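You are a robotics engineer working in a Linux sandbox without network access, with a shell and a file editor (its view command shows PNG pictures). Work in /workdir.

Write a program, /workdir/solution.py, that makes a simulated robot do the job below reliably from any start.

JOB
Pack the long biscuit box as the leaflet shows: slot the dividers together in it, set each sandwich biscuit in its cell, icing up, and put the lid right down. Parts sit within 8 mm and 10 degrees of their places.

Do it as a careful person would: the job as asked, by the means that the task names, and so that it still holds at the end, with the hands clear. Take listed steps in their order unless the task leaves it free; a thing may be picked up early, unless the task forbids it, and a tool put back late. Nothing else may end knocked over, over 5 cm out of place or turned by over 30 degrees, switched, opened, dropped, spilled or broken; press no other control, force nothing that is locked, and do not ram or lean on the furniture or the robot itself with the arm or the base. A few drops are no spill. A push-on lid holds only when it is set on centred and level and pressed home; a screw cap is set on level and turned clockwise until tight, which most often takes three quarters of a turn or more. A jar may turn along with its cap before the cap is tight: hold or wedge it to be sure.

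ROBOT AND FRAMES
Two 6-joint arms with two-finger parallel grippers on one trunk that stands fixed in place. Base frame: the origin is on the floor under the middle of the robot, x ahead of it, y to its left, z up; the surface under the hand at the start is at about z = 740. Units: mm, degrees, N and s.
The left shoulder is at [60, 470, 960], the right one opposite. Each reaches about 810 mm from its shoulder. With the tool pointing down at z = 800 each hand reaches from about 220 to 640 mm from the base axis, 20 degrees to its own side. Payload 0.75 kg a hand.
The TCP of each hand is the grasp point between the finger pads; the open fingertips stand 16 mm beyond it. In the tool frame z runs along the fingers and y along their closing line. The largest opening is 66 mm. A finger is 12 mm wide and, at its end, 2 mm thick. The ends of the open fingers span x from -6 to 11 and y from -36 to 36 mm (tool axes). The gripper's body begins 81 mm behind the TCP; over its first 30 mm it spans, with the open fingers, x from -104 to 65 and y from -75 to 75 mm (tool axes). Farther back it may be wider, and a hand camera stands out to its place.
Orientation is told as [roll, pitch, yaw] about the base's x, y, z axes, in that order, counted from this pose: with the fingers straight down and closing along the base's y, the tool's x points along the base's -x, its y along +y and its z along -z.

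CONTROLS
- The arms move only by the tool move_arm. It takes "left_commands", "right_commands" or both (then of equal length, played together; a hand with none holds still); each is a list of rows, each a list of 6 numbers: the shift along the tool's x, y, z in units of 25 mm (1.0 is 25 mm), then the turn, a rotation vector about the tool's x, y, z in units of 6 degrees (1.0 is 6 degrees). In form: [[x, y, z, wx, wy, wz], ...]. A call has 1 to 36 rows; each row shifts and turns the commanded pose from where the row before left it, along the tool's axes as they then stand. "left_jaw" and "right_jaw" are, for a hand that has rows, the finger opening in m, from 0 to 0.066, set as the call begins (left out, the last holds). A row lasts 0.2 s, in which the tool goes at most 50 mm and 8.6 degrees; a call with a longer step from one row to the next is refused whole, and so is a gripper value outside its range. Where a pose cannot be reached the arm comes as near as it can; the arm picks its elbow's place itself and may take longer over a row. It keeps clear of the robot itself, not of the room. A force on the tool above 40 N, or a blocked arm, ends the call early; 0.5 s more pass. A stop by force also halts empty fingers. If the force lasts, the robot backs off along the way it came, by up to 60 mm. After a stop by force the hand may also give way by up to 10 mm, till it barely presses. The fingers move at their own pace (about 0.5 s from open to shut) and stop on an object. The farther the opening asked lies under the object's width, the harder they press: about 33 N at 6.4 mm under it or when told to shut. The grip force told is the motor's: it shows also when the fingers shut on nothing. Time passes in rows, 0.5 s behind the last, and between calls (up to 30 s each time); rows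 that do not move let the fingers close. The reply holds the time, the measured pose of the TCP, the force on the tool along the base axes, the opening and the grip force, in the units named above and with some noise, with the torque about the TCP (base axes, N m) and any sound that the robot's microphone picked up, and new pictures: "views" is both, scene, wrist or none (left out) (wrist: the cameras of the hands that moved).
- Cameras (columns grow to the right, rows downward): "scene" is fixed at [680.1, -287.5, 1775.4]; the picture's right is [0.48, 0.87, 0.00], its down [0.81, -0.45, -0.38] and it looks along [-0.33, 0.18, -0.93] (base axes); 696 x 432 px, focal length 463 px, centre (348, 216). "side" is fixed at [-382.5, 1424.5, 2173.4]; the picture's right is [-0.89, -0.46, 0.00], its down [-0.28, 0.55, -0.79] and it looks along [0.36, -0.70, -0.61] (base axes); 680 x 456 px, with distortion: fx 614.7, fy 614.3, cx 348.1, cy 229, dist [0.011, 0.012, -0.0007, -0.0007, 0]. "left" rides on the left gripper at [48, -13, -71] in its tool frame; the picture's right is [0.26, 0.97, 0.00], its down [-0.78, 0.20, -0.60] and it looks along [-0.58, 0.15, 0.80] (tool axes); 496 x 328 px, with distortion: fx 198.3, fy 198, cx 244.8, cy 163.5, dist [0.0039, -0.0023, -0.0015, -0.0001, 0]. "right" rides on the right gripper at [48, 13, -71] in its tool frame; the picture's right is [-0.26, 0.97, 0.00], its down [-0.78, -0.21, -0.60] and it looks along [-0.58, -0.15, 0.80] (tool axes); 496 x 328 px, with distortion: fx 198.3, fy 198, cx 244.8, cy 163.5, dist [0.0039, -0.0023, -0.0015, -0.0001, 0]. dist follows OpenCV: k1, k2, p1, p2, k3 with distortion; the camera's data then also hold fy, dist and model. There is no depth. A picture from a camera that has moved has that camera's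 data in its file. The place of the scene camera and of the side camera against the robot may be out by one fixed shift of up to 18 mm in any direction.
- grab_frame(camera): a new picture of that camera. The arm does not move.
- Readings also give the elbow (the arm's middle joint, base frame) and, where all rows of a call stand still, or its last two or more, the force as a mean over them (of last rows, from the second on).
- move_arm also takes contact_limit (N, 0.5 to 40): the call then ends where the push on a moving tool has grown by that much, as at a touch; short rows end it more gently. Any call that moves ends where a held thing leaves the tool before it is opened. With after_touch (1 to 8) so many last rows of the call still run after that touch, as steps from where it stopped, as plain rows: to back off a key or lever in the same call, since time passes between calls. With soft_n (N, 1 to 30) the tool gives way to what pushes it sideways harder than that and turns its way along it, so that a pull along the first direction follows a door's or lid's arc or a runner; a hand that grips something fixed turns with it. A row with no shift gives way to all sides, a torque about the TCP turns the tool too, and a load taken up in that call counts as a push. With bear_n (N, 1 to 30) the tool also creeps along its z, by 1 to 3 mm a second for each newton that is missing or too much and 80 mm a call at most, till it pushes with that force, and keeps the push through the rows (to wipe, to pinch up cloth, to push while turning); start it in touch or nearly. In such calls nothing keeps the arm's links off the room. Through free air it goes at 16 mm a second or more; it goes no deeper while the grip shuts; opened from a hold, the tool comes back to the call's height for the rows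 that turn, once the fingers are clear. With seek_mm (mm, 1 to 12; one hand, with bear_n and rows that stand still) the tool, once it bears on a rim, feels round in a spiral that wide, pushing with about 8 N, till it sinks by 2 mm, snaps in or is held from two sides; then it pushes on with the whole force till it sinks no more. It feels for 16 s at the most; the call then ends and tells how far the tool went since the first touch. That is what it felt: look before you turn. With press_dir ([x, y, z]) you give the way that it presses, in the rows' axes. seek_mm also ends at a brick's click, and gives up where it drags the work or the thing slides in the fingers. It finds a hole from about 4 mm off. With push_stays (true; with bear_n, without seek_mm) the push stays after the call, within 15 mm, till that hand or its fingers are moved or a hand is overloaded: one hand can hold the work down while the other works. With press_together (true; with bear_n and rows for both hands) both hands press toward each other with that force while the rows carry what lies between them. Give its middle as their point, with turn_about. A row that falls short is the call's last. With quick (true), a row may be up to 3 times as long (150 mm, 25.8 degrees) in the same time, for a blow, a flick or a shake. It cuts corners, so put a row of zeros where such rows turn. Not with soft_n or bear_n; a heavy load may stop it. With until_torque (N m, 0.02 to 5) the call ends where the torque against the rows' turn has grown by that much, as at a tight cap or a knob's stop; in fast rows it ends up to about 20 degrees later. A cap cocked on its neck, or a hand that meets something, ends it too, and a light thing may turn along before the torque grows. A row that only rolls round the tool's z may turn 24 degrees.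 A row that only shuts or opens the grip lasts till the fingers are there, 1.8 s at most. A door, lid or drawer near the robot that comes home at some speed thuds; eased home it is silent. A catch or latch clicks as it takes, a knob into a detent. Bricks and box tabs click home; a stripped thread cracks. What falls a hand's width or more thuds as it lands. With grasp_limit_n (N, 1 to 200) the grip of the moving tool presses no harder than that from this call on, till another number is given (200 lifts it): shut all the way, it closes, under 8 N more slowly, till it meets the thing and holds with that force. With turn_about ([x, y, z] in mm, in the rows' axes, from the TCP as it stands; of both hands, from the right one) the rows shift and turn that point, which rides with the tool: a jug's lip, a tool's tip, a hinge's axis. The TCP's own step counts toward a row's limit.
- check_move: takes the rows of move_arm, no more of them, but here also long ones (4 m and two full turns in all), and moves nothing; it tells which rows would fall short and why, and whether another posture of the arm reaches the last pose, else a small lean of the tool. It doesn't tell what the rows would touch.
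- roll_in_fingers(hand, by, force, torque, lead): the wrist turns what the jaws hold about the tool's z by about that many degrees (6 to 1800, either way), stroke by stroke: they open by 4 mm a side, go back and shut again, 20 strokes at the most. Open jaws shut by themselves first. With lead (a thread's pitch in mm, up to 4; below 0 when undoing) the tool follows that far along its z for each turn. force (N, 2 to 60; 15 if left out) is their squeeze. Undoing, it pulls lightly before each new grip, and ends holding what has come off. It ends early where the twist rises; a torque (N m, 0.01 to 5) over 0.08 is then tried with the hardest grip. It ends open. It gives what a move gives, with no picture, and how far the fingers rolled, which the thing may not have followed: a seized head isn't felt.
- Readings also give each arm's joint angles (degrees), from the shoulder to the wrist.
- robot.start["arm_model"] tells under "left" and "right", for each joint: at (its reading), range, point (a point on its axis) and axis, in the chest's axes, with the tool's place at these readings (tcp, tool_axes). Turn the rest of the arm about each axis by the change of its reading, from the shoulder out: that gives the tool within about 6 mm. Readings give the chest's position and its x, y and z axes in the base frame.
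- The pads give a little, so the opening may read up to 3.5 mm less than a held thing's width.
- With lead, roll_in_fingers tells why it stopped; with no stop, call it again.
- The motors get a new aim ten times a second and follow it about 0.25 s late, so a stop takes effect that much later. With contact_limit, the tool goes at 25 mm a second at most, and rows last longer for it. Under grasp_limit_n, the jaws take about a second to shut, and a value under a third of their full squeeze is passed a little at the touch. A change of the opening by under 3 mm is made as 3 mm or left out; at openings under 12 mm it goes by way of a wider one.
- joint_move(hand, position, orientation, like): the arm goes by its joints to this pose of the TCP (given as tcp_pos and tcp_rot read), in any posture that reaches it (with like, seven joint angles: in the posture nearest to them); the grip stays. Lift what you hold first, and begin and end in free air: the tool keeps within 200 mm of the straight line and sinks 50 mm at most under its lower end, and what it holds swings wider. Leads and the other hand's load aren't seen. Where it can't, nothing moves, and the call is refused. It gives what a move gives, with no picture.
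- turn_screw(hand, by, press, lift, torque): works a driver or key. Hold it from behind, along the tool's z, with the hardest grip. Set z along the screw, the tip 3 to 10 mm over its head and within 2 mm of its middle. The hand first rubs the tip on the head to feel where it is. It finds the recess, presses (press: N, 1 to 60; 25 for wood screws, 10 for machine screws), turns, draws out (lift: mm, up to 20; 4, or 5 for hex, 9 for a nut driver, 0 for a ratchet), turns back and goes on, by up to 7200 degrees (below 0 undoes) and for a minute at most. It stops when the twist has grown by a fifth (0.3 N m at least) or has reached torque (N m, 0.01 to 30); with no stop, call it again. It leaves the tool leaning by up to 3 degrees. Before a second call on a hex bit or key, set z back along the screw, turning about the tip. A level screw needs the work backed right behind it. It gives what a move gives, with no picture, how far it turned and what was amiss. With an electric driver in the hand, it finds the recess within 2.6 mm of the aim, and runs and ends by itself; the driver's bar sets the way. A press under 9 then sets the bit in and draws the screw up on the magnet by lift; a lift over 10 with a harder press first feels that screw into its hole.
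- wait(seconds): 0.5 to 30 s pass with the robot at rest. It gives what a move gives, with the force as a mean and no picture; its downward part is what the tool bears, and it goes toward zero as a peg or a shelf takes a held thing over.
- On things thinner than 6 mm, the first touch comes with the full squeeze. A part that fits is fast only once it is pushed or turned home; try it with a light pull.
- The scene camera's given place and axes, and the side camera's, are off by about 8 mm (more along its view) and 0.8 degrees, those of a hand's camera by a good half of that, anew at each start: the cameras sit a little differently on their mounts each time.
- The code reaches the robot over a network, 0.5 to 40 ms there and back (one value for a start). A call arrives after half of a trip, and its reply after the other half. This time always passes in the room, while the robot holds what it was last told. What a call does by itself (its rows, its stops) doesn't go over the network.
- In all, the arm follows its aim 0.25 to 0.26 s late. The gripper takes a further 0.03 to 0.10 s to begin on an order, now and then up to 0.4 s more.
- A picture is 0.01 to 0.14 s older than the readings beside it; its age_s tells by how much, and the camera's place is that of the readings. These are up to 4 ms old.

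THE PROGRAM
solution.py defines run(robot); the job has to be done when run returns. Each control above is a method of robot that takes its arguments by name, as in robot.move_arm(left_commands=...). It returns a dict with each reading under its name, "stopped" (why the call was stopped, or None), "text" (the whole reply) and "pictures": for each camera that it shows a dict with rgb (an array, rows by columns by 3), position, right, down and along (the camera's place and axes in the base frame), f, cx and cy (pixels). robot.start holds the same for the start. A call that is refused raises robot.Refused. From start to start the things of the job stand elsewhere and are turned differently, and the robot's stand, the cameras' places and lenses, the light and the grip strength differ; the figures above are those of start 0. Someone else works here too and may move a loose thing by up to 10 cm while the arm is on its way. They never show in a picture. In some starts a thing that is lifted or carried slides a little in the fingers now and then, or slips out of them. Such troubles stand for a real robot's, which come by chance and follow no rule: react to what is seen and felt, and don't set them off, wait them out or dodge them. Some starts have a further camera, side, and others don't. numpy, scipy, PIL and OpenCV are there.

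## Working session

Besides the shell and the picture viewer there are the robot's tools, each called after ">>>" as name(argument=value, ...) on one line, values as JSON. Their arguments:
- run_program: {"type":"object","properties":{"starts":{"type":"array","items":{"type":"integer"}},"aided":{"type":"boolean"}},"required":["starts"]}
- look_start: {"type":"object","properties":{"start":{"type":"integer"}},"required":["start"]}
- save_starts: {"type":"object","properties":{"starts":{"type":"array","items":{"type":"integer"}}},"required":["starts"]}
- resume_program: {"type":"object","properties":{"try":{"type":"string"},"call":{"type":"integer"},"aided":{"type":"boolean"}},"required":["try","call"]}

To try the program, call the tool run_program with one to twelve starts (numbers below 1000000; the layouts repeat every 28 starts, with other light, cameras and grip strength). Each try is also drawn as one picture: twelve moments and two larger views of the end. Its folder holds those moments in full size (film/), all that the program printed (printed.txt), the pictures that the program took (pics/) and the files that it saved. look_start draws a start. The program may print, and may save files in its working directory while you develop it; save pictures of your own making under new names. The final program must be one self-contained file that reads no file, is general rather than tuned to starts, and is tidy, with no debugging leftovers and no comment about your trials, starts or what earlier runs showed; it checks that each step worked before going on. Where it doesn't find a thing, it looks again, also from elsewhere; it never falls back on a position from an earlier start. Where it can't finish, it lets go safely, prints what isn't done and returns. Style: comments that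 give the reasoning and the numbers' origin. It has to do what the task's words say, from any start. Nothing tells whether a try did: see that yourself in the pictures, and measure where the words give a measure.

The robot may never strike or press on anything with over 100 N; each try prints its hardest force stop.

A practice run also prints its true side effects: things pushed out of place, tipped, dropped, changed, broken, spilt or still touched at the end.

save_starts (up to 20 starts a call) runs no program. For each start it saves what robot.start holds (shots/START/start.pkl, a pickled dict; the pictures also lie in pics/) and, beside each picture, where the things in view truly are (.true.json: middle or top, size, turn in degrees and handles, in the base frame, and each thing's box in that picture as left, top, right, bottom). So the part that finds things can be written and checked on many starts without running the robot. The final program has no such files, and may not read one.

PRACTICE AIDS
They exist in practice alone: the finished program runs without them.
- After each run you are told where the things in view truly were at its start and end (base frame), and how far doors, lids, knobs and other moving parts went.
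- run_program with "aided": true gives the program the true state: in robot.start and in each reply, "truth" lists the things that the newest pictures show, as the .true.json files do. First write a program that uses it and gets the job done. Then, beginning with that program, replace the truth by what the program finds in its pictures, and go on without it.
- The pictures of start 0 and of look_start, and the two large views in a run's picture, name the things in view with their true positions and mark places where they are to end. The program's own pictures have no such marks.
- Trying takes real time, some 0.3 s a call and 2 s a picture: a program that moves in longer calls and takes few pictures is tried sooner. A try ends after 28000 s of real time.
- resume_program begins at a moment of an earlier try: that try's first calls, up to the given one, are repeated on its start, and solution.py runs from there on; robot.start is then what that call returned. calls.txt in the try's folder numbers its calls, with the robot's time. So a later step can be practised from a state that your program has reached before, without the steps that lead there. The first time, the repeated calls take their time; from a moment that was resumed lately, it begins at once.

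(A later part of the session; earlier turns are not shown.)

```bash
cd /workdir; sed -n 10,70p src/70_table.py; cat src/90_run.py; cat tools/t52.py
```

```text
CLEAR = TABLE + RIM + 14
OPEN = 66.0


def pinch(x, y, z, yaw, lean):
    """A tool pose whose pads, 4 mm above their tips, meet at a point. A lean about the closing
    line draws the wrist back to the camera's side and leaves the pads upright."""
    return flat(x, y, z, yaw) @ turn("y", -lean) @ DOWN @ shift(-1.7, 0, 4 - TIP)


def easiest(hand, options, *stations, lift=48.0):
    """Of (cost, tool pose on a thing) options, the one that is easiest at all the thing's stations
    and at the height lift over them."""
    costs = [cost + max(hand.strain(shift(z=z) @ S @ G) for S in stations for z in {0, lift}) for cost, G in options]
    return min(costs), options[int(np.argmin(costs))][1]


def cheapest(plans):
    return min(plans, key=lambda plan: plan[0])


def over(thing, T, margin=0.0):
    """Whether T lies over the footprint of the box or of the lid."""
    return (np.abs((inv(thing.T) @ T)[:2, 3]) < np.array([57, 135]) + margin).all()


class Table:
    """What is known of the things on the table, and the two hands that work there."""

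    def __init__(self, robot):
        self.hands = self.right, self.left = Hand(robot, "right"), Hand(robot, "left")
        self.things, self.lost, self.searches = [], {}, 0
        self.box = self.front = self.spots = None
        self.nudge = np.eye(4)

    def packed(self):
        return [thing for thing in self.things if thing.seat is not None]

    def loose(self, kind):
        return [thing for thing in self.things if thing.kind is kind and thing.seat is None]

    def holder(self):
        return next((hand for hand in self.hands if hand.held), None)

    def around(self, thing):
        """The things that may cover this one in a picture."""
        return [other for other in self.things if other not in (thing, self.left.held, self.right.held)
                and apart(other.T, thing.T) < other.kind.radius + thing.kind.radius + 40]

    def forget(self, thing):
        """The next search for this kind of thing begins where this one has got lost."""
        self.things.remove(thing)
        self.lost[thing.kind] = thing.T[:2, 3]

    def carry(self, hand, *goals, **how):
        """Moves, and makes sure that the arm got through and still holds what it held."""
        done = hand.move(*goals, **how)
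        stop = hand.reply["stopped"] or "it is held back"
        if hand.held:
            thing = hand.held
            thing.T = hand.T @ hand.grip


# ---------------------------------------------------------------------------------------------
# The job.
# ---------------------------------------------------------------------------------------------

# The leaflet's steps, as parts and their seats in the box: the long divider, the short ones, the
# back row of biscuits and the front row, each from the left, and the lid.
ROWS = {26: (HEART, FLOWER, ROUND, HEART, FLOWER), -26: (FLOWER, HEART, ROUND, FLOWER, HEART)}
# The long divider's bent ends take 3 mm off two of the corner cells, which shifts their middles.
TABS = {(26, 4): 1.5, (-26, 0): -1.5}
PLAN = ([(LONG, shift(z=FLOOR))] + [(SHORT, shift(0, (1.5 - i) * PITCH, FLOOR)) for i in range(4)]
        + [(kind, shift(x, (2 - i) * PITCH + TABS.get((x, i), 0), FLOOR))
           for x, row in ROWS.items() for i, kind in enumerate(row)]
        + [(LID, shift(z=RIM + 2 - LID_HEIGHT))])
WAYS = {LONG: (fetch_card, insert_long), SHORT: (fetch_card, insert_short), LID: (fetch_lid, insert_lid),
        **{kind: (fetch_biscuit, insert_biscuit) for kind in BISCUITS}}


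def undone(table):
    return [(kind, seat) for kind, seat in PLAN if not any(part.seat is seat for part in table.packed())]


def pack(table, kind, seat):
    """One step of the leaflet. After a failed attempt the part may still be in a hand."""
    fetch, insert = WAYS[kind]
    if not table.holder():
        fetch(table, kind, seat)
    hand = table.holder()
    part = hand.held
    opening = insert(table, hand, seat)
    part.seat, part.level_doubt = seat, 0.5
    table.let_go(hand, opening, table.box.T @ seat)
    glance(table, hand, box=kind is not LID)
    # The fingers may have swivelled a short divider beside a biscuit's cell.
    beside = [card for card in table.packed() if kind in BISCUITS and card.kind is SHORT and apart(card.seat, seat) < PITCH]
    for checked in [part] + beside:
        confirm(table, hand, checked)


def put_back(table):
    """Sets what a hand holds down where it came from."""
    hand = table.holder()
    if hand:
        table.set_down(hand, hand.source, BISCUIT_PLAY)


def run(robot):
    table = Table(robot)
    troubles = in_a_row = 0
    while undone(table) and in_a_row < 6 and troubles < 20:
        try:
            # After two failures a new grip may help, but a divider wouldn't stand up again.
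            if in_a_row in (2, 4) and undone(table)[0][0] not in CARD_GRIPS:
                put_back(table)
            if table.box is None:
                table.get_bearings()
            pack(table, *undone(table)[0])
            in_a_row = 0
        except (Trouble, robot.Refused) as trouble:
            print(f"Trouble: {trouble}.")
            troubles, in_a_row = troubles + 1, in_a_row + 1
    for finish in (put_back, lambda table: table.park(table.right), lambda table: table.park(table.left)):
        try:
            finish(table)
        except (Trouble, robot.Refused) as trouble:
            print(f"Trouble: {trouble}.")
    left_out = ", ".join(kind.name for kind, _ in undone(table))
    print(f"Not done. Still to be packed: {left_out}." if left_out else "The box is packed and its lid is down.")
exec(open('solution.py').read())
import json,glob
np.set_printoptions(suppress=True,precision=1,linewidth=200)
class H(Hand):
    def __init__(s,side): s.side=side
hand=H('right')
for L in range(28):
    th={}
    for f in glob.glob(f'shots/{L}/**/*.true.json',recursive=True):
        for t in json.load(open(f))['things']: th[(t['name'],tuple(np.round(t['centre'])))]=t
    b=next(t for k,t in th.items() if 'box' in k[0])
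    B=flat(*b['centre'][:2],TABLE,wrap(b['yaw']+90,180))
    cards=[flat(*t['centre'][:2],MAT,wrap(t['yaw'],180)) for k,t in th.items() if 'short' in k[0]]
    seat=PLAN[1][1];way=(SHOULDER['right']-B[:3,3])*(1,1,0);way/=norm(way);out=[]
    for far,ang in ((0,0),(25,0),(42,0),(10,4),(17,7),(25,10),(28,12)):
        Bn=pose(far*way)@B@about((0,-100,0),turn('z',ang));goal=Bn@seat
        c,G=min((easiest(hand,CARD_GRIPS[SHORT],T,goal,goal@turn('z',ASKEW)) for T in cards),key=lambda p:p[0])
        out.append(f"{c:4.1f}/{stretch('right',goal@G):.0f}/{joints('right',goal@G)[1]:.0f}/{np.degrees(np.arccos(-G[2,2])):.0f}({apart(B,Bn):.0f})")
    print(L,B[:2,3],round(yaw_of(B)),' '.join(out))
```

```bash
cd /workdir; cat src/10_geometry.py src/20_arm.py src/40_hand.py src/50_things.py; cat tools/sum.sh tools/ed.py tools/build.sh
```

```text
import copy
import contextlib
import itertools

import cv2
import numpy as np
from scipy.linalg import block_diag
from scipy.spatial import ConvexHull
from scipy.spatial.transform import Rotation

# ---------------------------------------------------------------------------------------------
# Poses are 4 x 4 matrices, lengths are in mm and angles in degrees.
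# ---------------------------------------------------------------------------------------------

TABLE = 740.0


def pose(position=(0, 0, 0), rotation=None):
    T = np.eye(4)
    T[:3, 3] = position
    if rotation is not None:
        T[:3, :3] = rotation
    return T


def turn(axis, degrees):
    """A turn about the axis 'x', 'y' or 'z'."""
    c, s = np.cos(np.radians(degrees)), np.sin(np.radians(degrees))
    i, j = {"x": (1, 2), "y": (2, 0), "z": (0, 1)}[axis]
    T = np.eye(4)
    T[i, i], T[i, j], T[j, i], T[j, j] = c, -s, s, c
    return T


def shift(x=0.0, y=0.0, z=0.0):
    return pose((x, y, z))


def flat(x, y, z, yaw):
    """The pose of a thing that stands upright."""
    return shift(x, y, z) @ turn("z", yaw)


def step(v):
    """A shift v[:3] together with a rotation vector v[3:]."""
    return pose(v[:3], cv2.Rodrigues(np.radians(np.array(v[3:], float)))[0])


def about(point, T):
    """The turn T, made about a point."""
    return pose(point) @ T @ inv(pose(point))


def unstep(T):
    return np.r_[T[:3, 3], Rotation.from_matrix(T[:3, :3]).as_rotvec(degrees=True)]


def inv(T):
    return pose(-T[:3, :3].T @ T[:3, 3], T[:3, :3].T)


def apply(T, points):
    return np.asarray(points, float) @ T[:3, :3].T + T[:3, 3]


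def yaw_of(T):
    return np.degrees(np.arctan2(T[1, 0] - T[0, 1], T[0, 0] + T[1, 1]))


def tilt_of(T):
    return np.degrees(np.arccos(np.clip(T[2, 2], -1, 1)))


def wrap(angle, period=360.0):
    return (angle + period / 2) % period - period / 2


def norm(v):
    return np.linalg.norm(v, axis=-1)


def apart(A, B):
    """The distance between two poses as seen from above."""
    return norm(A[:2, 3] - B[:2, 3])


# Fingers straight down and closing along y, the hand's camera on the robot's side.
DOWN = np.diag([-1.0, 1.0, -1.0, 1.0])

# ---------------------------------------------------------------------------------------------
# The arm, from robot.start["arm_model"]: waist, shoulder, elbow and a three-axis wrist.
# ---------------------------------------------------------------------------------------------

SHOULDER = {"left": np.array([60.0, 470.0, 960.0]), "right": np.array([60.0, -470.0, 960.0])}
UPPER_ARM = np.hypot(59.55, 300.0)
ELBOW_CRANK = np.degrees(np.arctan2(59.55, 300.0))
FOREARM = 300.0
WRIST_TO_TCP = 199.8


def forward(side, q):
    return (pose(SHOULDER[side]) @ turn("z", q[0]) @ turn("y", q[1]) @ shift(59.55, 0, 300.0)
            @ turn("y", q[2]) @ shift(z=FOREARM) @ turn("z", q[3]) @ turn("y", q[4])
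            @ turn("z", q[5]) @ shift(z=WRIST_TO_TCP))


def stretch(side, T):
    """The distance from the shoulder to the wrist; the arm is straight at 606."""
    return norm(T[:3, 3] - WRIST_TO_TCP * T[:3, 2] - SHOULDER[side])


def joints(side, T):
    """The joint angles for a tool pose, elbow up; beyond reach, those of the straight arm."""
    wrist = T[:3, 3] - WRIST_TO_TCP * T[:3, 2] - SHOULDER[side]
    d = np.clip(norm(wrist), 100.0, UPPER_ARM + FOREARM - 0.01)
    waist = np.degrees(np.arctan2(wrist[1], wrist[0]))
    lean = np.degrees(np.arctan2(norm(wrist[:2]), wrist[2]))
    upper = lean - np.degrees(np.arccos((UPPER_ARM ** 2 + d * d - FOREARM ** 2) / (2 * UPPER_ARM * d)))
    fore = lean + np.degrees(np.arccos((FOREARM ** 2 + d * d - UPPER_ARM ** 2) / (2 * FOREARM * d)))
    M = (turn("z", waist) @ turn("y", fore)).T @ T
    hand = np.degrees([np.arctan2(M[1, 2], M[0, 2]), np.arccos(np.clip(M[2, 2], -1, 1)),
                       np.arctan2(M[2, 1], -M[2, 0])])
    return np.r_[waist, upper - ELBOW_CRANK, fore - upper + ELBOW_CRANK, hand]

# ---------------------------------------------------------------------------------------------
# The hand. Its finger was triangulated in the hand's camera at several openings: a wedge with a
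# knuckle behind it. y counts outward from half the opening.
# ---------------------------------------------------------------------------------------------

TIP = 18.7
WEDGE = np.array([(x, y, z) for xs, ys, z in (((-3.4, 6.7), (0.15, 1.35), TIP),
                                              ((-19.9, 16.8), (4.45, 21.9), -30.0))
                  for x in xs for y in ys])
KNUCKLE = np.array([(x, y, z) for x, z in ((14.4, -29.4), (24.3, -42.3), (26.3, -49), (14.8, -66.5),
                                           (-21, -30), (-21, -75)) for y in (5.1, 26.1)])


def on_finger(points, side, opening):
    return (np.asarray(points) + (0, opening / 2, 0)) * (1, side, 1)


def finger(side, opening):
    """The three edges round a fingertip that the hand's camera sees against the background."""
    wedge = on_finger(WEDGE, side, opening)
    points, tangents = [], []
    for a, b, parts in ((0, 4, np.linspace(0.03, 0.6, 16)), (3, 7, np.linspace(0.03, 0.5, 16)),
                        (0, 2, np.linspace(0.25, 0.75, 4))):
        points += [wedge[a] + (wedge[b] - wedge[a]) * part for part in parts]
        tangents += [(wedge[b] - wedge[a]) / norm(wedge[b] - wedge[a])] * len(parts)
    return Contour("dark", wedge, np.array(points), np.array(tangents), wedge.mean(axis=0))


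def hide_fingers(view, mount, opening):
    """Marks the pixels that the hand's own fingers cover."""
    mask = np.zeros(view.rgb.shape[:2], np.uint8)
    for piece, side in itertools.product((WEDGE, KNUCKLE), (1, -1)):
        corners = apply(inv(mount), on_finger(piece, side, opening))
        corners[:, 2] = np.maximum(corners[:, 2], 3.0)
        cv2.fillConvexPoly(mask, cv2.convexHull((view.project(corners) * 8).astype(np.int32)), 1, shift=3)
    view.hidden = cv2.dilate(mask, np.ones((3, 3), np.uint8)).astype(np.float32)


def find_mount(view, nominal, opening):
    """The camera's true pose in the tool's frame, from where the fingers show; None if they don't.

    The mount is out by some 4 mm and half a degree, so the search starts from several places.
    """
    view.hidden[:] = 0
    fingers = [finger(side, opening) for side in (1, -1)]
    fits = [fit_outline(view, lambda x: [(f, inv(nominal @ step(x))) for f in fingers],
                        [4, 4, 5, 0.4, 0.4, 0.4], reaches=(12, 8, 4, 2, 2), start=start + (0, 0, 0, 0))
            for start in ((0, 0), (5, 0), (-5, 0), (0, 5), (0, -5))]
    best = max(fits, key=lambda fit: fit.matched)
    return (nominal @ step(best.x), best.share)

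# ---------------------------------------------------------------------------------------------
# The things, as measured in the hands' cameras. Each has its origin under its middle, with z up,
# y along the box and x toward the box's back.
# ---------------------------------------------------------------------------------------------

RIM, FLOOR = 34.4, 3.6
CARD_HEIGHT = 26.0
PITCH = 52.0
LID_HEIGHT = 18.5
BISCUIT_HEIGHT = 20.5
MAT, TRAY = TABLE + 6, TABLE + 4


def frame(half_width, half_length, breadth, bottom, inner_bottom, top):
    """Four mitred walls."""
    corners = [(1, 1), (1, -1), (-1, -1), (-1, 1)]
    return [np.array([(sx * (half_width - inward), sy * (half_length - inward), z)
                      for sx, sy in (corners[i], corners[i - 1])
                      for inward, z in ((0, bottom), (0, top), (breadth, inner_bottom), (breadth, top))])
            for i in range(4)]


def ring(half_width, half_length):
    return [(sx * half_width, sy * half_length) for sx, sy in ((1, 1), (1, -1), (-1, -1), (-1, 1), (1, 1))]


class Kind:
    """What one sort of thing looks like, and the turn (period) that leaves it the same.

    For search(), its colour shows at the heights levels along the lines on, and not along the
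    lines off.
    """

    def __init__(self, name, shape, period, levels, on, off):
        self.name, self.shape, self.period = name, shape, period
        self.levels, self.on, self.off = levels, on, off
        self.radius = norm(shape.corners[:, :2]).max()


def biscuit_kind(name, colour, period, radius):
    """A biscuit is known by its icing, whose radius is given over the angle from the back."""
    angles = np.arange(-177.5, 180, 5)
    rim = np.c_[np.cos(np.radians(angles)), np.sin(np.radians(angles)), 0 * angles] * radius(angles)[:, None]
    tangents = np.roll(rim, -1, axis=0) - np.roll(rim, 1, axis=0)
    tangents /= norm(tangents)[:, None]
    # The baked part stands out by 1.3 mm round the icing, whose rim lies 1 mm under its top.
    body = np.vstack([1.07 * rim[::6], 1.07 * rim[::6] + (0, 0, BISCUIT_HEIGHT)])
    rim[:, 2] = BISCUIT_HEIGHT - 1
    shape = Contour(colour, body, rim, tangents, rim + np.cross((0, 0, 1), tangents), dome=1.9)
    loop = np.vstack([rim, rim[:1]])[:, :2]
    return Kind(name, shape, period, [BISCUIT_HEIGHT], [0.4 * loop, 0.75 * loop], [1.35 * loop])


BOX = Kind("box", Shape("pink", frame(53.5, 131.5, 2.5, 0, FLOOR, RIM)), 180, [RIM - 2, RIM - 16],
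           [ring(52, 130)], [ring(42, 120), ring(62, 140)])
RIBBON = [block(-57, 57, -8, 8, LID_HEIGHT, LID_HEIGHT + 1), block(-19, 19, -25, 25, LID_HEIGHT, LID_HEIGHT + 15)]
LID = Kind("lid", Shape("pink", frame(57, 135, 2, 0, 0, LID_HEIGHT)
                        + frame(57, 135, 10.3, LID_HEIGHT - 1.5, LID_HEIGHT - 1.5, LID_HEIGHT), RIBBON),
           180, [LID_HEIGHT], [ring(52, 130)], [ring(36, 114), ring(68, 146)])
ZIGZAG = np.array([(-50, 127), (0, 127), (0, -127), (50, -127)])
LONG = Kind("long divider", Shape("card", [block(-1, 1, -128, 128, 0, CARD_HEIGHT),
                                           block(-50, 0, 126, 128, 0, CARD_HEIGHT),
                                           block(0, 50, -128, -126, 0, CARD_HEIGHT)]),
            180, [CARD_HEIGHT - 2, CARD_HEIGHT - 12], [ZIGZAG], [ZIGZAG + 9, ZIGZAG - 9])
SHORT = Kind("short divider", Shape("card", [block(-50, 50, -1, 1, 0, CARD_HEIGHT)]),
             180, [CARD_HEIGHT - 2, CARD_HEIGHT - 12], [[(-48, 0), (48, 0)]],
             [[(-48, 9), (48, 9)], [(-48, -9), (48, -9)], [(57, 0), (90, 0)], [(-57, 0), (-90, 0)]])
HEART = biscuit_kind("heart", "rose", 360, lambda a: np.interp(
    np.abs(a), np.arange(0, 181, 10), [10.0, 12.0, 16.2, 18.9, 20.5, 21.1, 20.6, 19.4, 17.9, 16.3, 14.8,
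                                       13.7, 13.05, 12.8, 12.8, 13.2, 13.9, 15.2, 16.8]))
FLOWER = biscuit_kind("flower", "green", 60, lambda a: 14.65 + 3.55 * np.abs(np.sin(np.radians(3 * a))) ** 1.4)
ROUND = biscuit_kind("round biscuit", "lilac", 30, lambda a: 17.4 + 0.33 * np.cos(np.radians(12 * a)))
BISCUITS = HEART, FLOWER, ROUND


def breadth(kind, tool):
    """The width of a thing along the closing line of a tool pose on it."""
    return np.ptp(apply(inv(tool), kind.shape.corners)[:, 1])


class Thing:
    """A thing at the pose T, whose height may be out by level_doubt. Once packed, it has a seat."""

    def __init__(self, kind, T, level_doubt=0.5):
        self.kind, self.T, self.level_doubt, self.seat = kind, T, level_doubt, None


def facing(kind, T, yaw):
    """Of the poses in which a thing looks just as at T, the one turned nearest to yaw."""
    return T @ turn("z", yaw + wrap(yaw_of(T) - yaw, kind.period) - yaw_of(T))


def search(view, kind, base, middle, radius, grid=2.0):
    """Likely poses of a kind of thing that stands on the level base, the best first.

    The picture is laid flat at each of the kind's levels. Only over the thing's footprint does
    its colour show at all of them, and that map is matched with the footprint at every turn.
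    """
    half = int((kind.radius + 45) / grid)
    steps = np.arange(-2 * (half + int(radius / grid)), 2 * (half + int(radius / grid)) + 1) * grid / 2
    x, y = np.meshgrid(middle[0] + steps, middle[1] + steps, indexing="ij")
    pixels = [view.pixels(np.stack([x, y, 0 * x + base + z], axis=-1)) for z in kind.levels]
    seen = np.all([view.shows(p) for p in pixels], axis=0).astype(np.float32)
    colour = np.min([sample(view.share(kind.shape.colour), p) for p in pixels], axis=0) * seen
    slack = 3 if kind.radius < 30 else 5
    maps = cv2.dilate(colour, np.ones((slack, slack), np.uint8))[::2, ::2], colour[::2, ::2]
    seen = np.ascontiguousarray(seen[::2, ::2])
    yaws = np.arange(0, kind.period, min(np.degrees(4.0 / kind.radius), 10)) - kind.period / 2
    best, best_yaw = -1.0, 0.0
    for yaw in yaws:
        means = []
        for lines, image in zip((kind.on, kind.off), maps):
            stencil = np.zeros((2 * half + 1, 2 * half + 1), np.float32)
            cv2.polylines(stencil, [np.round((np.array(line) @ turn("z", yaw)[:2, :2].T / grid + half)[:, ::-1])
                                    .astype(np.int32) for line in lines], False, 1.0)
            total, visible = (cv2.matchTemplate(np.ascontiguousarray(m), stencil / stencil.sum(), cv2.TM_CCORR)
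                              for m in (image * seen, seen))
            # A thing that is partly out of sight is judged by the part that shows.
            means.append(total / np.maximum(visible, 0.6))
        score = means[0] - 1.5 * means[1]
        best, best_yaw = np.maximum(best, score), np.where(score > best, yaw, best_yaw)
    peaks = np.argwhere((best == cv2.dilate(best, np.ones((21, 21), np.uint8))) & (best > 0.15))
    found = [(best[i, j], flat(x[2 * (i + half), 0], y[0, 2 * (j + half)], base, best_yaw[i, j])) for i, j in peaks]
    return sorted(found, key=lambda f: -f[0])

#!/bin/bash
# sum.sh run... : condensed log
for r in "$@"; do echo "== $r"; grep 'IN BOX\|MEASURED\|TROUBLE\|SOUND\|STOPPED\|^shut\|Error' /workdir/runs/$r/log.txt | cut -c1-110 | sed 's/ divider//; s/ biscuit//; s/   IN BOX/IN/; s/   MEASURED/=>/; s/^shut \([a-z]\)[a-z]* \([0-9.]* [0-9.]*\).*/shut \1 \2/; s/ yaw//; s/ tilt//'; done
def sub(f,a,b):
    f='/workdir/src/'+f+'.py' if '/' not in f else f
    s=open(f).read();assert s.count(a)==1,(f,s.count(a),a);open(f,'w').write(s.replace(a,b))
#!/bin/bash
# build.sh [extra files...] : concatenates the library and the given files into solution.py
cd /workdir; cat "$@" > solution.py; python3 -m py_compile solution.py && wc -l solution.py
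```

```bash
cd /workdir; cat src/30_vision.py; cat tools/debug.py; ls runs | tail -15
```

```text
# ---------------------------------------------------------------------------------------------
# Seeing: a thing is located by laying its model's outline on the colour edges in a picture.
# ---------------------------------------------------------------------------------------------


def ramp(value, low, high):
    return np.clip((value - low) / (high - low), 0, 1)


def colour_share(rgb, colour):
    """How surely (0 to 1) each pixel has this colour.

    Log ratios of the channels don't change with shade. In (log R/G, log B/G) the materials lie
    at: pink card (0.45, 0.08), wood (0.3, -0.45), gold floor (0.27, -0.65), white card (0, -0.05),
    mat (-0.28, 0.16), green icing (-0.3, -0.2), lilac icing (0.15, 0.33), rose icing (0.42, 0.15).
    """
    lit = rgb.max(axis=-1)
    if colour == "dark":
        return 1 - ramp(np.log(lit + 4), np.log(35), np.log(130))
    red = np.log((rgb[..., 0] + 4) / (rgb[..., 1] + 4))
    blue = np.log((rgb[..., 2] + 4) / (rgb[..., 1] + 4))
    if colour in ("pink", "rose"):
        # In glare the red channel clips first; the blue one still tells how much red there was.
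        red = np.where(rgb[..., 0] > 248, np.maximum(red, 3.5 * blue), red)
    if colour == "pink":
        return ramp(red + blue, -0.05, 0.4) * ramp(red - blue, -0.05, 0.1)
    if colour == "rose":
        return ramp(red + 1.5 * blue, -0.05, 0.45) * ramp(red - blue, -0.05, 0.1)
    if colour == "lilac":
        return ramp(blue + 0.6 * red, 0.02, 0.3) * ramp(red - blue, 0.28, 0.1)
    if colour == "green":
        return ramp(-red - 0.25 * blue, -0.03, 0.25) * ramp(blue, 0.08, -0.02)
    if colour == "wood":
        return ramp(blue, -0.12, -0.28) * ramp(red, 0.0, 0.1)
    # White card; its shaded faces pick up some colour from the gold floor or from the mat.
    return (ramp(red - blue, 0.7, 0.3) * ramp(red - blue, -0.35, -0.05) * ramp(red + blue, 0.35, 0.1)
            * ramp(lit, 20, 50))


class View:
    """One picture, its lens, and the pose T of the camera."""

    def __init__(self, picture):
        self.rgb = np.asarray(picture["rgb"], np.float32)
        self.smooth = cv2.GaussianBlur(self.rgb, (0, 0), 0.6)
        self.size = np.array(self.rgb.shape[1::-1])
        self.f = np.array([picture["f"], picture.get("fy", picture["f"])], float)
        self.centre = np.array([picture["cx"], picture["cy"]], float) - 0.5
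        self.dist = np.array(picture.get("dist", np.zeros(5)), float)
        axes = np.array([picture["right"], picture["down"], picture["along"]], float).T
        self.T = pose(picture["position"], Rotation.from_matrix(axes).as_matrix())
        self.hidden = np.zeros(self.rgb.shape[:2], np.float32)
        self.shares = {}

    def bend(self, xy):
        k1, k2, p1, p2, k3 = self.dist
        x, y = xy[..., 0], xy[..., 1]
        r2 = np.minimum(x * x + y * y, 4.0)
        radial = r2 * (k1 + r2 * (k2 + r2 * k3))
        return np.stack([x * radial + 2 * p1 * x * y + p2 * (r2 + 2 * x * x),
                         y * radial + 2 * p2 * x * y + p1 * (r2 + 2 * y * y)], axis=-1)

    def project(self, points):
        """Pixels of points given in the camera's frame; those behind it land far outside."""
        xy = np.clip(points[..., :2] / np.maximum(points[..., 2:], 1.0), -30, 30)
        pixels = (xy + self.bend(xy)) * self.f + self.centre
        return np.where(points[..., 2:] > 1.0, pixels, -9999.0)

    def rays(self, pixels):
        xy = (np.asarray(pixels, float) - self.centre) / self.f
        xy = xy - self.bend(xy)
        return np.concatenate([xy, np.ones_like(xy[..., :1])], axis=-1)

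    def pixels(self, points):
        return self.project(apply(inv(self.T), points))

    def on_level(self, pixels, z):
        """Where the rays through these pixels meet the level z."""
        rays = self.rays(pixels) @ self.T[:3, :3].T
        return self.T[:3, 3] + rays * (z - self.T[2, 3]) / np.minimum(rays[..., 2:], -1e-3)

    def share(self, colour):
        if colour not in self.shares:
            self.shares[colour] = colour_share(self.smooth, colour).astype(np.float32)
        return self.shares[colour]

    def shows(self, pixels, margin=2):
        inside = ((pixels > margin) & (pixels < self.size - 1 - margin)).all(axis=-1)
        return inside & (sample(self.hidden, pixels) < 0.01)


def sample(image, pixels):
    """Bilinear samples of an image at any array of pixels."""
    spots = np.asarray(pixels, np.float32).reshape(-1, 2)
    grid = np.zeros((len(spots) // 1024 + 1, 1024, 2), np.float32)
    grid.reshape(-1, 2)[:len(spots)] = spots
    values = cv2.remap(image, grid, None, cv2.INTER_LINEAR, borderMode=cv2.BORDER_REPLICATE)
    values = values.reshape((-1,) + image.shape[2:])[:len(spots)]
    return values.reshape(np.shape(pixels)[:-1] + image.shape[2:])


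def block(x0, x1, y0, y1, z0, z1):
    return np.array(list(itertools.product((x0, x1), (y0, y1), (z0, z1))), float)


class Shape:
    """A union of convex solids of one colour, with points and tangents along its sharp edges.
    Its trimmings are further solids, which only block the view."""

    def __init__(self, colour, solids, trimmings=(), spacing=3.0):
        self.colour = colour
        self.corners = np.vstack(solids)
        self.planes = [np.unique(ConvexHull(corners).equations.round(5), axis=0) for corners in (*solids, *trimmings)]
        points, tangents = [], []
        for corners in solids:
            hull = ConvexHull(corners)
            for face, others in enumerate(hull.neighbors):
                for k, other in enumerate(others):
                    if face < other and hull.equations[face, :3] @ hull.equations[other, :3] < 0.99:
                        a, b = corners[np.delete(hull.simplices[face], k)]
                        count = max(1, int(norm(b - a) / spacing))
                        points += [a + (b - a) * (i + 0.5) / count for i in range(count)]
                        tangents += [(b - a) / norm(b - a)] * count
        self.points, self.tangents = np.array(points), np.array(tangents)

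    def crest(self):
        """The same shape, with only its top edges to be matched."""
        shape, top = copy.copy(self), self.points[:, 2] > self.corners[:, 2].max() - 0.1
        shape.points, shape.tangents = self.points[top], self.tangents[top]
        return shape

    def depth(self, T, rays):
        """The depth at which each of a camera's rays hits the shape posed at T before it."""
        eye, rays = inv(T)[:3, 3], rays @ T[:3, :3]
        nearest = np.full(len(rays), np.inf)
        for planes in self.planes:
            rate = planes[:, :3] @ rays.T
            rate[np.abs(rate) < 1e-9] = 1e-9
            reach = -(planes[:, :3] @ eye + planes[:, 3])[:, None] / rate
            enters = np.where(rate < 0, reach, -np.inf).max(axis=0)
            leaves = np.where(rate > 0, reach, np.inf).min(axis=0)
            nearest = np.where((enters < leaves) & (enters > 0), np.minimum(enters, nearest), nearest)
        return nearest

    def outline(self, view, T, others=()):
        """Edge points where the shape stands out against another colour in this view.

        T and the poses in others, a list of (shape, pose), are in the camera's frame. Each
        tangent is signed so that normals() points away from the shape.
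        """
        keep = view.shows(view.project(apply(T, self.points)))
        points, tangents = self.points[keep], self.tangents[keep]
        pixels, out = normals(view, T, points, tangents)
        depth = apply(T, points)[:, 2]
        beside = [view.rays(pixels + side * 0.3 * out) for side in (1, -1)]
        own = [self.depth(T, rays) for rays in beside]
        sign = np.where(own[0] > own[1], 1.0, -1.0)
        keep = (np.minimum(*own) > depth - 4) & (np.minimum(*own) < depth + 4) & (np.maximum(*own) > depth + 4)
        points, tangents = points[keep], (tangents * sign[:, None])[keep]
        return self.in_the_clear(view, T, points, tangents, [(self, T), *others])

    def in_the_clear(self, view, T, points, tangents, others, backed=False):
        """Drops the points that something covers and, unless they are backed by another colour,
        those that lie before the shape's own."""
        pixels, out = normals(view, T, points, tangents)
        depth = apply(T, points)[:, 2]
        keep = view.shows(pixels)
        outside, inside = view.rays(pixels + 2.0 * out), view.rays(pixels - 1.0 * out)
        behind, alike = np.full(len(points), np.inf), np.zeros(len(points), bool)
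        for shape, U in others:
            hit = shape.depth(U, outside)
            if U is not T:
                keep &= np.minimum(hit, shape.depth(U, inside)) > depth - 3
            alike = np.where(hit < behind, {shape.colour, self.colour} in ({self.colour}, {"pink", "rose"}), alike)
            behind = np.minimum(hit, behind)
        keep &= backed | ~alike
        return points[keep], tangents[keep]


def normals(view, T, points, tangents):
    pixels = view.project(apply(T, points))
    along = view.project(apply(T, points + 0.2 * tangents)) - pixels
    along /= np.maximum(norm(along), 1e-9)[:, None]
    return pixels, np.stack([along[:, 1], -along[:, 0]], axis=-1)


def find_edges(view, colour, pixels, out, reach):
    """How far along each normal the colour ends (pixels), and how clearly (0 to 1)."""
    t = np.arange(-reach - 3, reach + 3.01, 0.5)
    along = out[:, ::-1] * (-1, 1)
    spots = (pixels[:, None, None] + t[:, None, None] * out[:, None, None]
             + np.array([-1.0, 0.0, 1.0])[:, None] * along[:, None, None])
    share = sample(view.share(colour), spots).mean(axis=2)
    free = view.shows(spots[:, :, 1], 0)
    drop = (share[:, 3:-9] - share[:, 9:-3]) * free[:, 3:-9] * free[:, 9:-3]
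    best = (drop * (1 - 0.4 * (t[6:-6] / reach) ** 2)).argmax(axis=1)
    rows = np.arange(len(pixels))
    clear = drop[rows, best]
    # The colour share leans toward the brighter side of an edge; the steepest change of the
    # raw colour nearby doesn't.
    rgb = sample(view.rgb, spots).mean(axis=2)
    near = rgb[rows[:, None], best[:, None] + np.arange(1, 12)]
    change = near[:, 2:4].mean(axis=1) - near[:, 7:9].mean(axis=1)
    slope = ((near[:, :-2] - near[:, 2:]) * change[:, None]).sum(axis=2)
    peak = slope[:, 1:-1].argmax(axis=1) + 1
    a, b, c = (slope[rows, peak + k] for k in (-1, 0, 1))
    fine = np.clip(0.5 * (a - c) / np.minimum(a - 2 * b + c, -1e-6), -0.7, 0.7)
    return t[best + 6] + 0.5 * (peak - 4 + fine), clear


class Fit:
    """The outcome of fit_outline."""

    def __init__(self, x, information, matched, expected):
        self.x, self.information = x, information
        self.matched, self.share = matched, matched / max(expected, 1)


def fit_outline(view, place, sigma, others=lambda x: [], reaches=(12, 6, 3, 2), start=None):
    """Finds the parameters x that lay the outlines of place(x) on the picture's edges.

    place(x) lists (shape, pose in the camera's frame), and others(x) what else may be in the
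    way; x is expected within sigma of zero.
    The search narrows through reaches (pixels), and stray edges are weighted out.
    """
    sigma = np.asarray(sigma, float)
    x = np.zeros(len(sigma)) if start is None else np.array(start, float)
    information, matched, expected = np.zeros((len(x), len(x))), 0, 0
    for reach in reaches:
        placed = place(x)
        found, expected = [], 0
        for i, (shape, T) in enumerate(placed):
            points, tangents = shape.outline(view, T, others(x) + placed[:i] + placed[i + 1:])
            pixels, out = normals(view, T, points, tangents)
            offset, clear = find_edges(view, shape.colour, pixels, out, reach)
            good = clear > 0.25
            found.append((points[good], out[good], (pixels + offset[:, None] * out)[good], clear[good]))
            expected += len(points)
        trust = np.concatenate([f[3] for f in found])
        if len(trust) < 6:
            return Fit(x, information * 0, 0, expected)

        def misses(v):
            return np.concatenate([((view.project(apply(T, points)) - edge) * out).sum(axis=1)
                                   for (_, T), (points, out, edge, _) in zip(place(v), found)])

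        for scale in (reach / 2, reach / 4, reach / 6):
            miss = misses(x)
            J = np.stack([(misses(x + 0.01 * e) - miss) / 0.01 for e in np.eye(len(x))], axis=1)
            # Neighbouring points share their errors, so each counts as if it were 1 px uncertain.
            weight = trust / (1 + (miss / max(scale, 0.5)) ** 2) ** 2
            information = J.T @ (J * weight[:, None])
            x = x - np.linalg.solve(information + np.diag(sigma ** -2.0),
                                    J.T @ (weight * miss) + x / sigma ** 2)
        matched = int((np.abs(misses(x)) < 1.0).sum())
    return Fit(x, information, matched, expected)


class Contour(Shape):
    """A shape whose outline is given point by point, each with a point inside the shape."""

    def __init__(self, colour, solid, points, tangents, insides, dome=0.0):
        super().__init__(colour, [solid], spacing=100.0)
        self.points, self.tangents, self.insides, self.dome = points, tangents, insides, dome

    def outline(self, view, T, others=()):
        pixels, out = normals(view, T, self.points, self.tangents)
        sign = np.sign(((pixels - view.project(apply(T, self.insides))) * out).sum(axis=1))[:, None]
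        # On the near side, the icing's edge lies before the biscuit's own baked flank.
        backed = np.isfinite(self.depth(T, view.rays(pixels + 6 * sign * out)))
        # Seen from the side, a domed top shows its near edge lower and its far edge higher.
        eye = inv(T)[:3, 3] - self.points.mean(axis=0)
        points = self.points + np.outer((self.insides - self.points) @ eye / norm(eye), (0, 0, self.dome))
        return self.in_the_clear(view, T, points, self.tangents * sign, others, backed)


# ---- debug ----
import pickle, os, sys, time
np.set_printoptions(suppress=True,precision=2,linewidth=200)
_fit=fit_outline;DBG=dict(n=0,tag='',ims={},on=True)
def _draw(view,placed,others,label,sc=1.5):
    im=cv2.resize((255*(view.rgb[...,::-1]/255)**.8).astype(np.uint8),None,fx=sc,fy=sc,interpolation=cv2.INTER_CUBIC)
    for i,(s,T) in enumerate(placed):
        p,t=s.outline(view,T,others+placed[:i]+placed[i+1:])
        if not len(p): continue
        px,out=normals(view,T,p,t);off,cl=find_edges(view,s.colour,px,out,2)
        for (u,v),o,c in zip(px,off,cl): cv2.circle(im,(int((u+.5)*sc),int((v+.5)*sc)),1,(0,255,0) if c>.25 and abs(o)<1 else (255,0,0),-1)
    im=im[::-1,::-1].copy();cv2.putText(im,label,(4,18),0,.55,(0,255,255),1);return im
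_LOG=open('log.txt','w');_robot=[None]
def log(*a): print(*a,file=_LOG,flush=True)
def fit_outline(view,place,sigma,others=lambda x:[],reaches=(12,6,3,2),start=None):
    f=_fit(view,place,sigma,others,reaches,start);pl=place(f.x)
    if pl[0][0].colour!='dark':
        DBG['n']+=1;name=[k.name for k in globals().values() if isinstance(k,Kind) and k.shape is pl[0][0]]
        label=f"{DBG['n']} {sys._getframe(1).f_code.co_name} {name[0] if name else ''} m{f.matched} s{f.share:.2f}"
        log('   fit',label,'pic',DBG.get('pic'),'' if len(f.x)==10 else f.x)
        DBG['ims'][DBG['n']]=cv2.imencode('.jpg',_draw(view,pl,others(f.x),label),[1,85])[1]
    return f
_look=Hand.look
def look(self):
    v=_look(self);DBG['pic']=DBG.get('pic',0)+1
    DBG.setdefault('looks',[]).append(dict(side=self.side,q=self.q,offset=self.offset,mount=self.mount,opening=self.opening,grip=self.grip,held=self.held and self.held.kind.name,time=self.reply.get('time'),truth=self.reply.get('truth'),
        picture={k:(cv2.imencode('.png',np.asarray(x,np.uint8))[1] if k=='rgb' else x) for k,x in self.reply['pictures'][self.side].items()}))
    log(f"look {DBG['pic']} {self.side} t={self.reply.get('time')} open {self.opening} sq {self.squeeze}",p4(self.T@shift(z=TIP)@DOWN));return v
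Hand.look=look
_loc=Hand.locate
def locate(self,thing,*a,**k):
    r=_loc(self,thing,*a,**k)
    if r: log('      ->',thing.kind.name,p4(thing.T),'off',self.offset)
    return r
Hand.locate=locate
_play=Hand.play
def play(self,*a,**k):
    r=_play(self,*a,**k)
    if not r: log('PLAY STOPPED',self.reply['stopped'],[l for l in self.reply['text'].split('\n') if 'reach' in l])
    s=[l for l in self.reply['text'].split('\n') if any(w in l for w in('sound','heard','thud','click','crack'))]
    if s: log('SOUND',self.reply['time'],s)
    return r
Hand.play=play
_move=Hand.move
def move(self,*goals,**k):
    q0,T0,lag=self.q,self.T,np.c_[self.sag,TRAIL];r=_move(self,*goals,**k);g=goals[-1]
    DBG.setdefault('moves',[]).append(dict(side=self.side,q0=q0,q=self.q,aim=self.aim,want=joints(self.side,g)-self.offset,lag=lag,k=k,T0=T0,T=self.T,goal=g,held=self.held and self.held.kind.name,by=sys._getframe(1).f_code.co_name))
    tip=lambda T:apply(T,(0,0,TIP))
    log('      mv',self.side[0],'by',tip(g)-tip(T0),'err',tip(self.T)-tip(g),'str',round(stretch(self.side,g)),'sag',self.sag);return r
Hand.move=move
_shut=Hand.shut
def shut(self,*a,**k):
    _shut(self,*a,**k);log('shut',self.side,self.opening,self.reply[self.side+'_grip_force'],a,p4(self.T@shift(z=TIP)@DOWN))
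Hand.shut=shut
_insp=Table.inspect
def inspect(self,hand,*a,**k):
    g=hand.grip;r=_insp(self,hand,*a,**k);log('   IN BOX' if k.get('box',True) else '   LOW',hand.held.kind.name,p4(r))
    DBG.setdefault('insp',[]).append(dict(pic=DBG['pic'],kind=hand.held.kind.name,box=self.box.T,prior=g,grip=hand.grip,T=hand.T,found=r,low=not k.get('box',True),source=hand.source,parts=[(p.kind.name,p.T) for p in self.packed()]));return r
Table.inspect=inspect
_meas=Table.measure
def measure(self,hand,part,*a,**k):
    r=_meas(self,hand,part,*a,**k);log('   MEASURED',part.kind.name,None if r is None else p4(inv(part.seat)@r));return r
Table.measure=measure
_ti=Trouble.__init__
def ti(self,*a): log('TROUBLE',*a);_ti(self,*a)
Trouble.__init__=ti
def p4(T):
    y=yaw_of(T);l=unstep(turn('z',-y)@T);return f'[{T[0,3]:.1f} {T[1,3]:.1f} {T[2,3]:.1f}] yaw {y:.2f} tilt {l[3]:.2f} {l[4]:.2f}'
_run=run
def run(robot):
    try: _run(robot)
    except Exception:
        import traceback;log(traceback.format_exc());print(traceback.format_exc()[-600:])
    finally: pickle.dump(DBG,open('dbg.pkl','wb'))
if hasattr(Hand,'nip'):
    _nip=Hand.nip;_sj=Hand.set_jaw;_wt=Hand.wait;TR=[None]
    def sj(self,o,**k):
        _sj(self,o,**k)
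        if TR[0] is not None: TR[0].append(f"|{o:.1f}{'!' if self.reply['stopped'] else ''}>{self.opening}/{self.squeeze}")
    def wt(self,s):
        _wt(self,s)
        if TR[0] is not None: TR[0].append(f"{self.opening}/{self.squeeze}")
    def nip(self,w,wide):
        TR[0]=[];r=_nip(self,w,wide);log('nip',self.side[0],f'{w:.1f}',r,' '.join(TR[0]));TR[0]=None;return r
    Hand.nip,Hand.set_jaw,Hand.wait=nip,sj,wt
059_start135
059_start136
059_start137
059_start138
059_start139
mock0
mock1
mock14
mock17
mock18
mock19
mock22
mock3
mock5
mock9
```

```bash
cd /workdir; ls runs | grep 059; grep -v '^   fit' runs/059_start129/log.txt | cut -c1-190 | grep -n 'shut\|TROUBLE\|IN BOX\|-> box\|MEASURED' | head -70
```

```text
059_start128
059_start129
059_start130
059_start131
059_start132
059_start133
059_start134
059_start135
059_start136
059_start137
059_start138
059_start139
3:      -> box [428.0 5.6 740.0] yaw 0.38 tilt 0.00 0.00 off [ 0.04 -0.06 -0.03 -0.74 -0.54 -0.25]
6:      -> box [433.5 3.9 740.0] yaw -2.00 tilt 0.00 0.00 off [ 0.15 -0.05 -0.02 -0.47 -0.33  2.09]
9:      -> box [433.7 3.7 740.0] yaw -2.32 tilt 0.00 0.00 off [ 0.12 -0.19  0.12  0.05 -0.47  2.05]
12:      -> box [433.8 2.9 740.0] yaw -2.50 tilt 0.00 0.00 off [ 0.09 -0.21  0.17 -0.96 -0.35  2.62]
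16:      -> box [438.0 11.1 740.0] yaw -1.07 tilt 0.00 0.00 off [-0.05 -0.11 -0.07  0.56 -0.96 -0.19]
19:      -> box [437.8 9.7 740.0] yaw -1.28 tilt 0.00 0.00 off [ 0.01 -0.14 -0.08  0.49 -0.95  0.07]
22:      -> box [437.6 8.2 740.0] yaw -2.46 tilt 0.00 0.00 off [-0.02 -0.18  0.03  0.84 -1.04  1.16]
25:      -> box [437.0 8.1 740.0] yaw -3.02 tilt 0.00 0.00 off [ 0.11 -0.18 -0.08 -0.24 -1.02  2.2 ]
37:shut right 0.9 26.9 (200.0,) [336.4 -441.4 759.7] yaw 76.23 tilt -0.11 -0.04
41:      -> box [432.0 3.6 740.0] yaw -1.98 tilt 0.00 0.00 off [ 0.28 -0.19  0.17 -1.6  -0.47  2.64]
42:   IN BOX long divider [2.1 -11.7 46.0] yaw -3.56 tilt -0.37 0.63
46:      -> box [432.2 4.0 740.0] yaw -1.86 tilt 0.00 0.00 off [ 0.28 -0.17  0.17 -1.58 -0.55  2.66]
47:   IN BOX long divider [-1.7 -1.9 25.9] yaw -0.16 tilt -5.31 0.21
50:      -> box [430.2 7.4 740.0] yaw -1.47 tilt 0.00 0.00 off [ 0.28 -0.19  0.16 -1.64 -0.55  2.66]
51:   IN BOX long divider [-1.4 -1.5 17.4] yaw -0.18 tilt -3.00 0.03
55:      -> box [424.8 8.4 739.9] yaw -1.55 tilt 0.00 0.00 off [ 0.27 -0.23  0.2  -0.8   0.11  2.79]
56:   MEASURED long divider [-0.7 -0.1 0.2] yaw -0.02 tilt -0.06 1.16
65:      -> box [424.7 8.5 739.9] yaw -1.45 tilt 0.00 0.00 off [ 0.28 -0.26  0.2  -0.79  0.15  2.62]
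74:shut right 0.9 26.9 () [422.8 -90.6 757.6] yaw 88.64 tilt 0.06 0.26
79:      -> box [417.2 -6.2 739.9] yaw -0.48 tilt 0.00 0.00 off [ 0.29 -0.17  0.15 -0.47 -0.51  2.64]
86:shut right 0.9 26.9 (200.0,) [506.7 -298.4 763.9] yaw -8.12 tilt 0.40 -35.21
90:      -> box [417.3 -1.6 739.9] yaw -2.19 tilt 0.00 0.00 off [ 0.28 -0.28  0.13  0.36 -0.76  3.28]
91:   IN BOX short divider [-4.5 71.7 46.0] yaw 23.73 tilt 0.81 0.24
94:      -> box [412.6 -2.0 739.8] yaw -3.86 tilt 0.00 0.00 off [ 0.27 -0.5   0.11  1.22 -0.23  3.26]
95:   IN BOX short divider [1.1 75.6 48.1] yaw 24.01 tilt 0.35 0.60
98:TROUBLE the right arm can't reach [394.  77. 799.]
102:      -> box [411.5 -1.6 739.6] yaw -4.33 tilt 0.00 0.00 off [ 0.27 -0.65  0.08  1.74 -0.03  3.3 ]
103:   IN BOX short divider [0.3 79.4 51.8] yaw 23.02 tilt 0.67 -0.08
106:TROUBLE the right arm can't reach [394.  78. 799.]
110:      -> box [414.6 -2.2 739.6] yaw -3.04 tilt 0.00 0.00 off [ 0.28 -0.62  0.11  1.54  0.13  3.15]
111:   IN BOX short divider [-1.6 75.7 45.4] yaw 21.76 tilt -0.76 0.42
114:TROUBLE the right arm can't reach [395.  77. 799.]
118:      -> box [412.9 -2.8 739.6] yaw -3.76 tilt 0.00 0.00 off [ 0.28 -0.58  0.12  1.57  0.03  3.23]
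119:   IN BOX short divider [0.4 80.7 50.6] yaw 23.56 tilt 0.26 -0.48
122:TROUBLE the right arm can't reach [395.  77. 799.]
126:      -> box [414.4 -5.3 739.6] yaw -2.51 tilt 0.00 0.00 off [ 0.28 -0.53  0.17  1.25  0.3   2.99]
127:   IN BOX short divider [0.3 78.0 43.6] yaw 21.79 tilt -0.93 0.29
135:TROUBLE the short divider doesn't show in the fingers
139:      -> box [417.4 -12.0 739.6] yaw -2.07 tilt 0.00 0.00 off [ 0.3  -0.04  0.31  0.   -0.21  2.82]
140:   IN BOX short divider [-3.7 84.3 47.2] yaw 22.63 tilt 0.15 -0.18
143:      -> box [417.9 -10.1 739.6] yaw -2.18 tilt 0.00 0.00 off [ 0.29 -0.06  0.27 -0.01 -0.37  2.91]
144:   IN BOX short divider [-0.6 77.7 50.7] yaw 23.34 tilt 0.49 -0.13
149:      -> box [421.3 -7.9 739.7] yaw -2.36 tilt 0.00 0.00 off [ 0.29 -0.09  0.2  -0.28 -0.7   2.99]
150:   IN BOX short divider [-0.2 74.4 26.2] yaw 0.14 tilt 0.05 -0.29
154:TROUBLE the right arm can't reach [402.  73. 783.]
```

```bash
cd /workdir; python3 tools/t52.py 2>&1 | awk '$1==17||$1==18||$1==14||$1==4||$1==0||$1==7'; cat runs/059_start129/printed.txt | head -30;  cat runs/059_start130/printed.txt | head -30
```

```text
0 [ 369. -132.] -8  0.1/515/45/0(0)  0.1/490/41/0(25)  0.1/473/38/0(42)  0.0/498/42/0(15)  0.0/485/40/0(26)  0.0/471/38/0(39)  0.0/464/37/0(45)
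4 [445. -66.] -6  3.0/570/59/25(0)  1.2/560/56/15(25)  0.5/552/53/10(42)  1.4/556/55/20(15)  0.7/550/53/15(27)  0.3/544/51/10(39)  0.1/546/52/5(45)
7 [ 379. -155.] 8  0.0/485/40/0(0)  0.0/460/37/0(25)  0.0/443/34/0(42)  0.0/465/37/0(16)  0.0/450/35/0(28)  0.0/435/33/0(41)  0.0/426/32/0(47)
14 [374.   8.] 6  4.0/580/62/25(0)  1.9/563/57/20(25)  0.9/554/54/15(42)  2.0/566/58/20(16)  1.1/560/55/15(27)  0.5/554/54/10(39)  0.3/546/52/10(45)
17 [430.   6.] -3  inf/658/77/0(0)  6.1/585/66/35(25)  3.9/579/62/25(42)  6.2/586/66/35(15)  4.1/575/62/30(26)  2.5/565/58/25(39)  1.9/565/57/20(45)
18 [438. -24.] -1  5.3/585/65/30(0)  2.8/568/59/25(25)  1.6/559/56/20(42)  2.9/570/59/25(16)  1.8/563/57/20(27)  0.9/556/55/15(39)  0.7/547/53/15(45)
Trouble: the right arm can't reach [394.  77. 799.].
Trouble: the right arm can't reach [394.  78. 799.].
Trouble: the right arm can't reach [395.  77. 799.].
Trouble: the right arm can't reach [395.  77. 799.].
Trouble: the short divider doesn't show in the fingers.
Trouble: the right arm can't reach [402.  73. 783.].
Not done. Still to be packed: short divider, short divider, short divider, short divider, heart, flower, round biscuit, heart, flower, flower, heart, round biscuit, flower, heart, lid.
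Trouble: the short divider doesn't show in the fingers.
Trouble: the short divider doesn't show in the fingers.
Trouble: the right arm can't reach [420.  68. 797.].
Trouble: the right arm can't reach [420.  68. 797.].
Trouble: the right arm can't reach [420.  67. 797.].
Trouble: the right arm can't reach [420.  67. 796.].
Not done. Still to be packed: short divider, short divider, short divider, short divider, heart, flower, round biscuit, heart, flower, flower, heart, round biscuit, flower, heart, lid.
```

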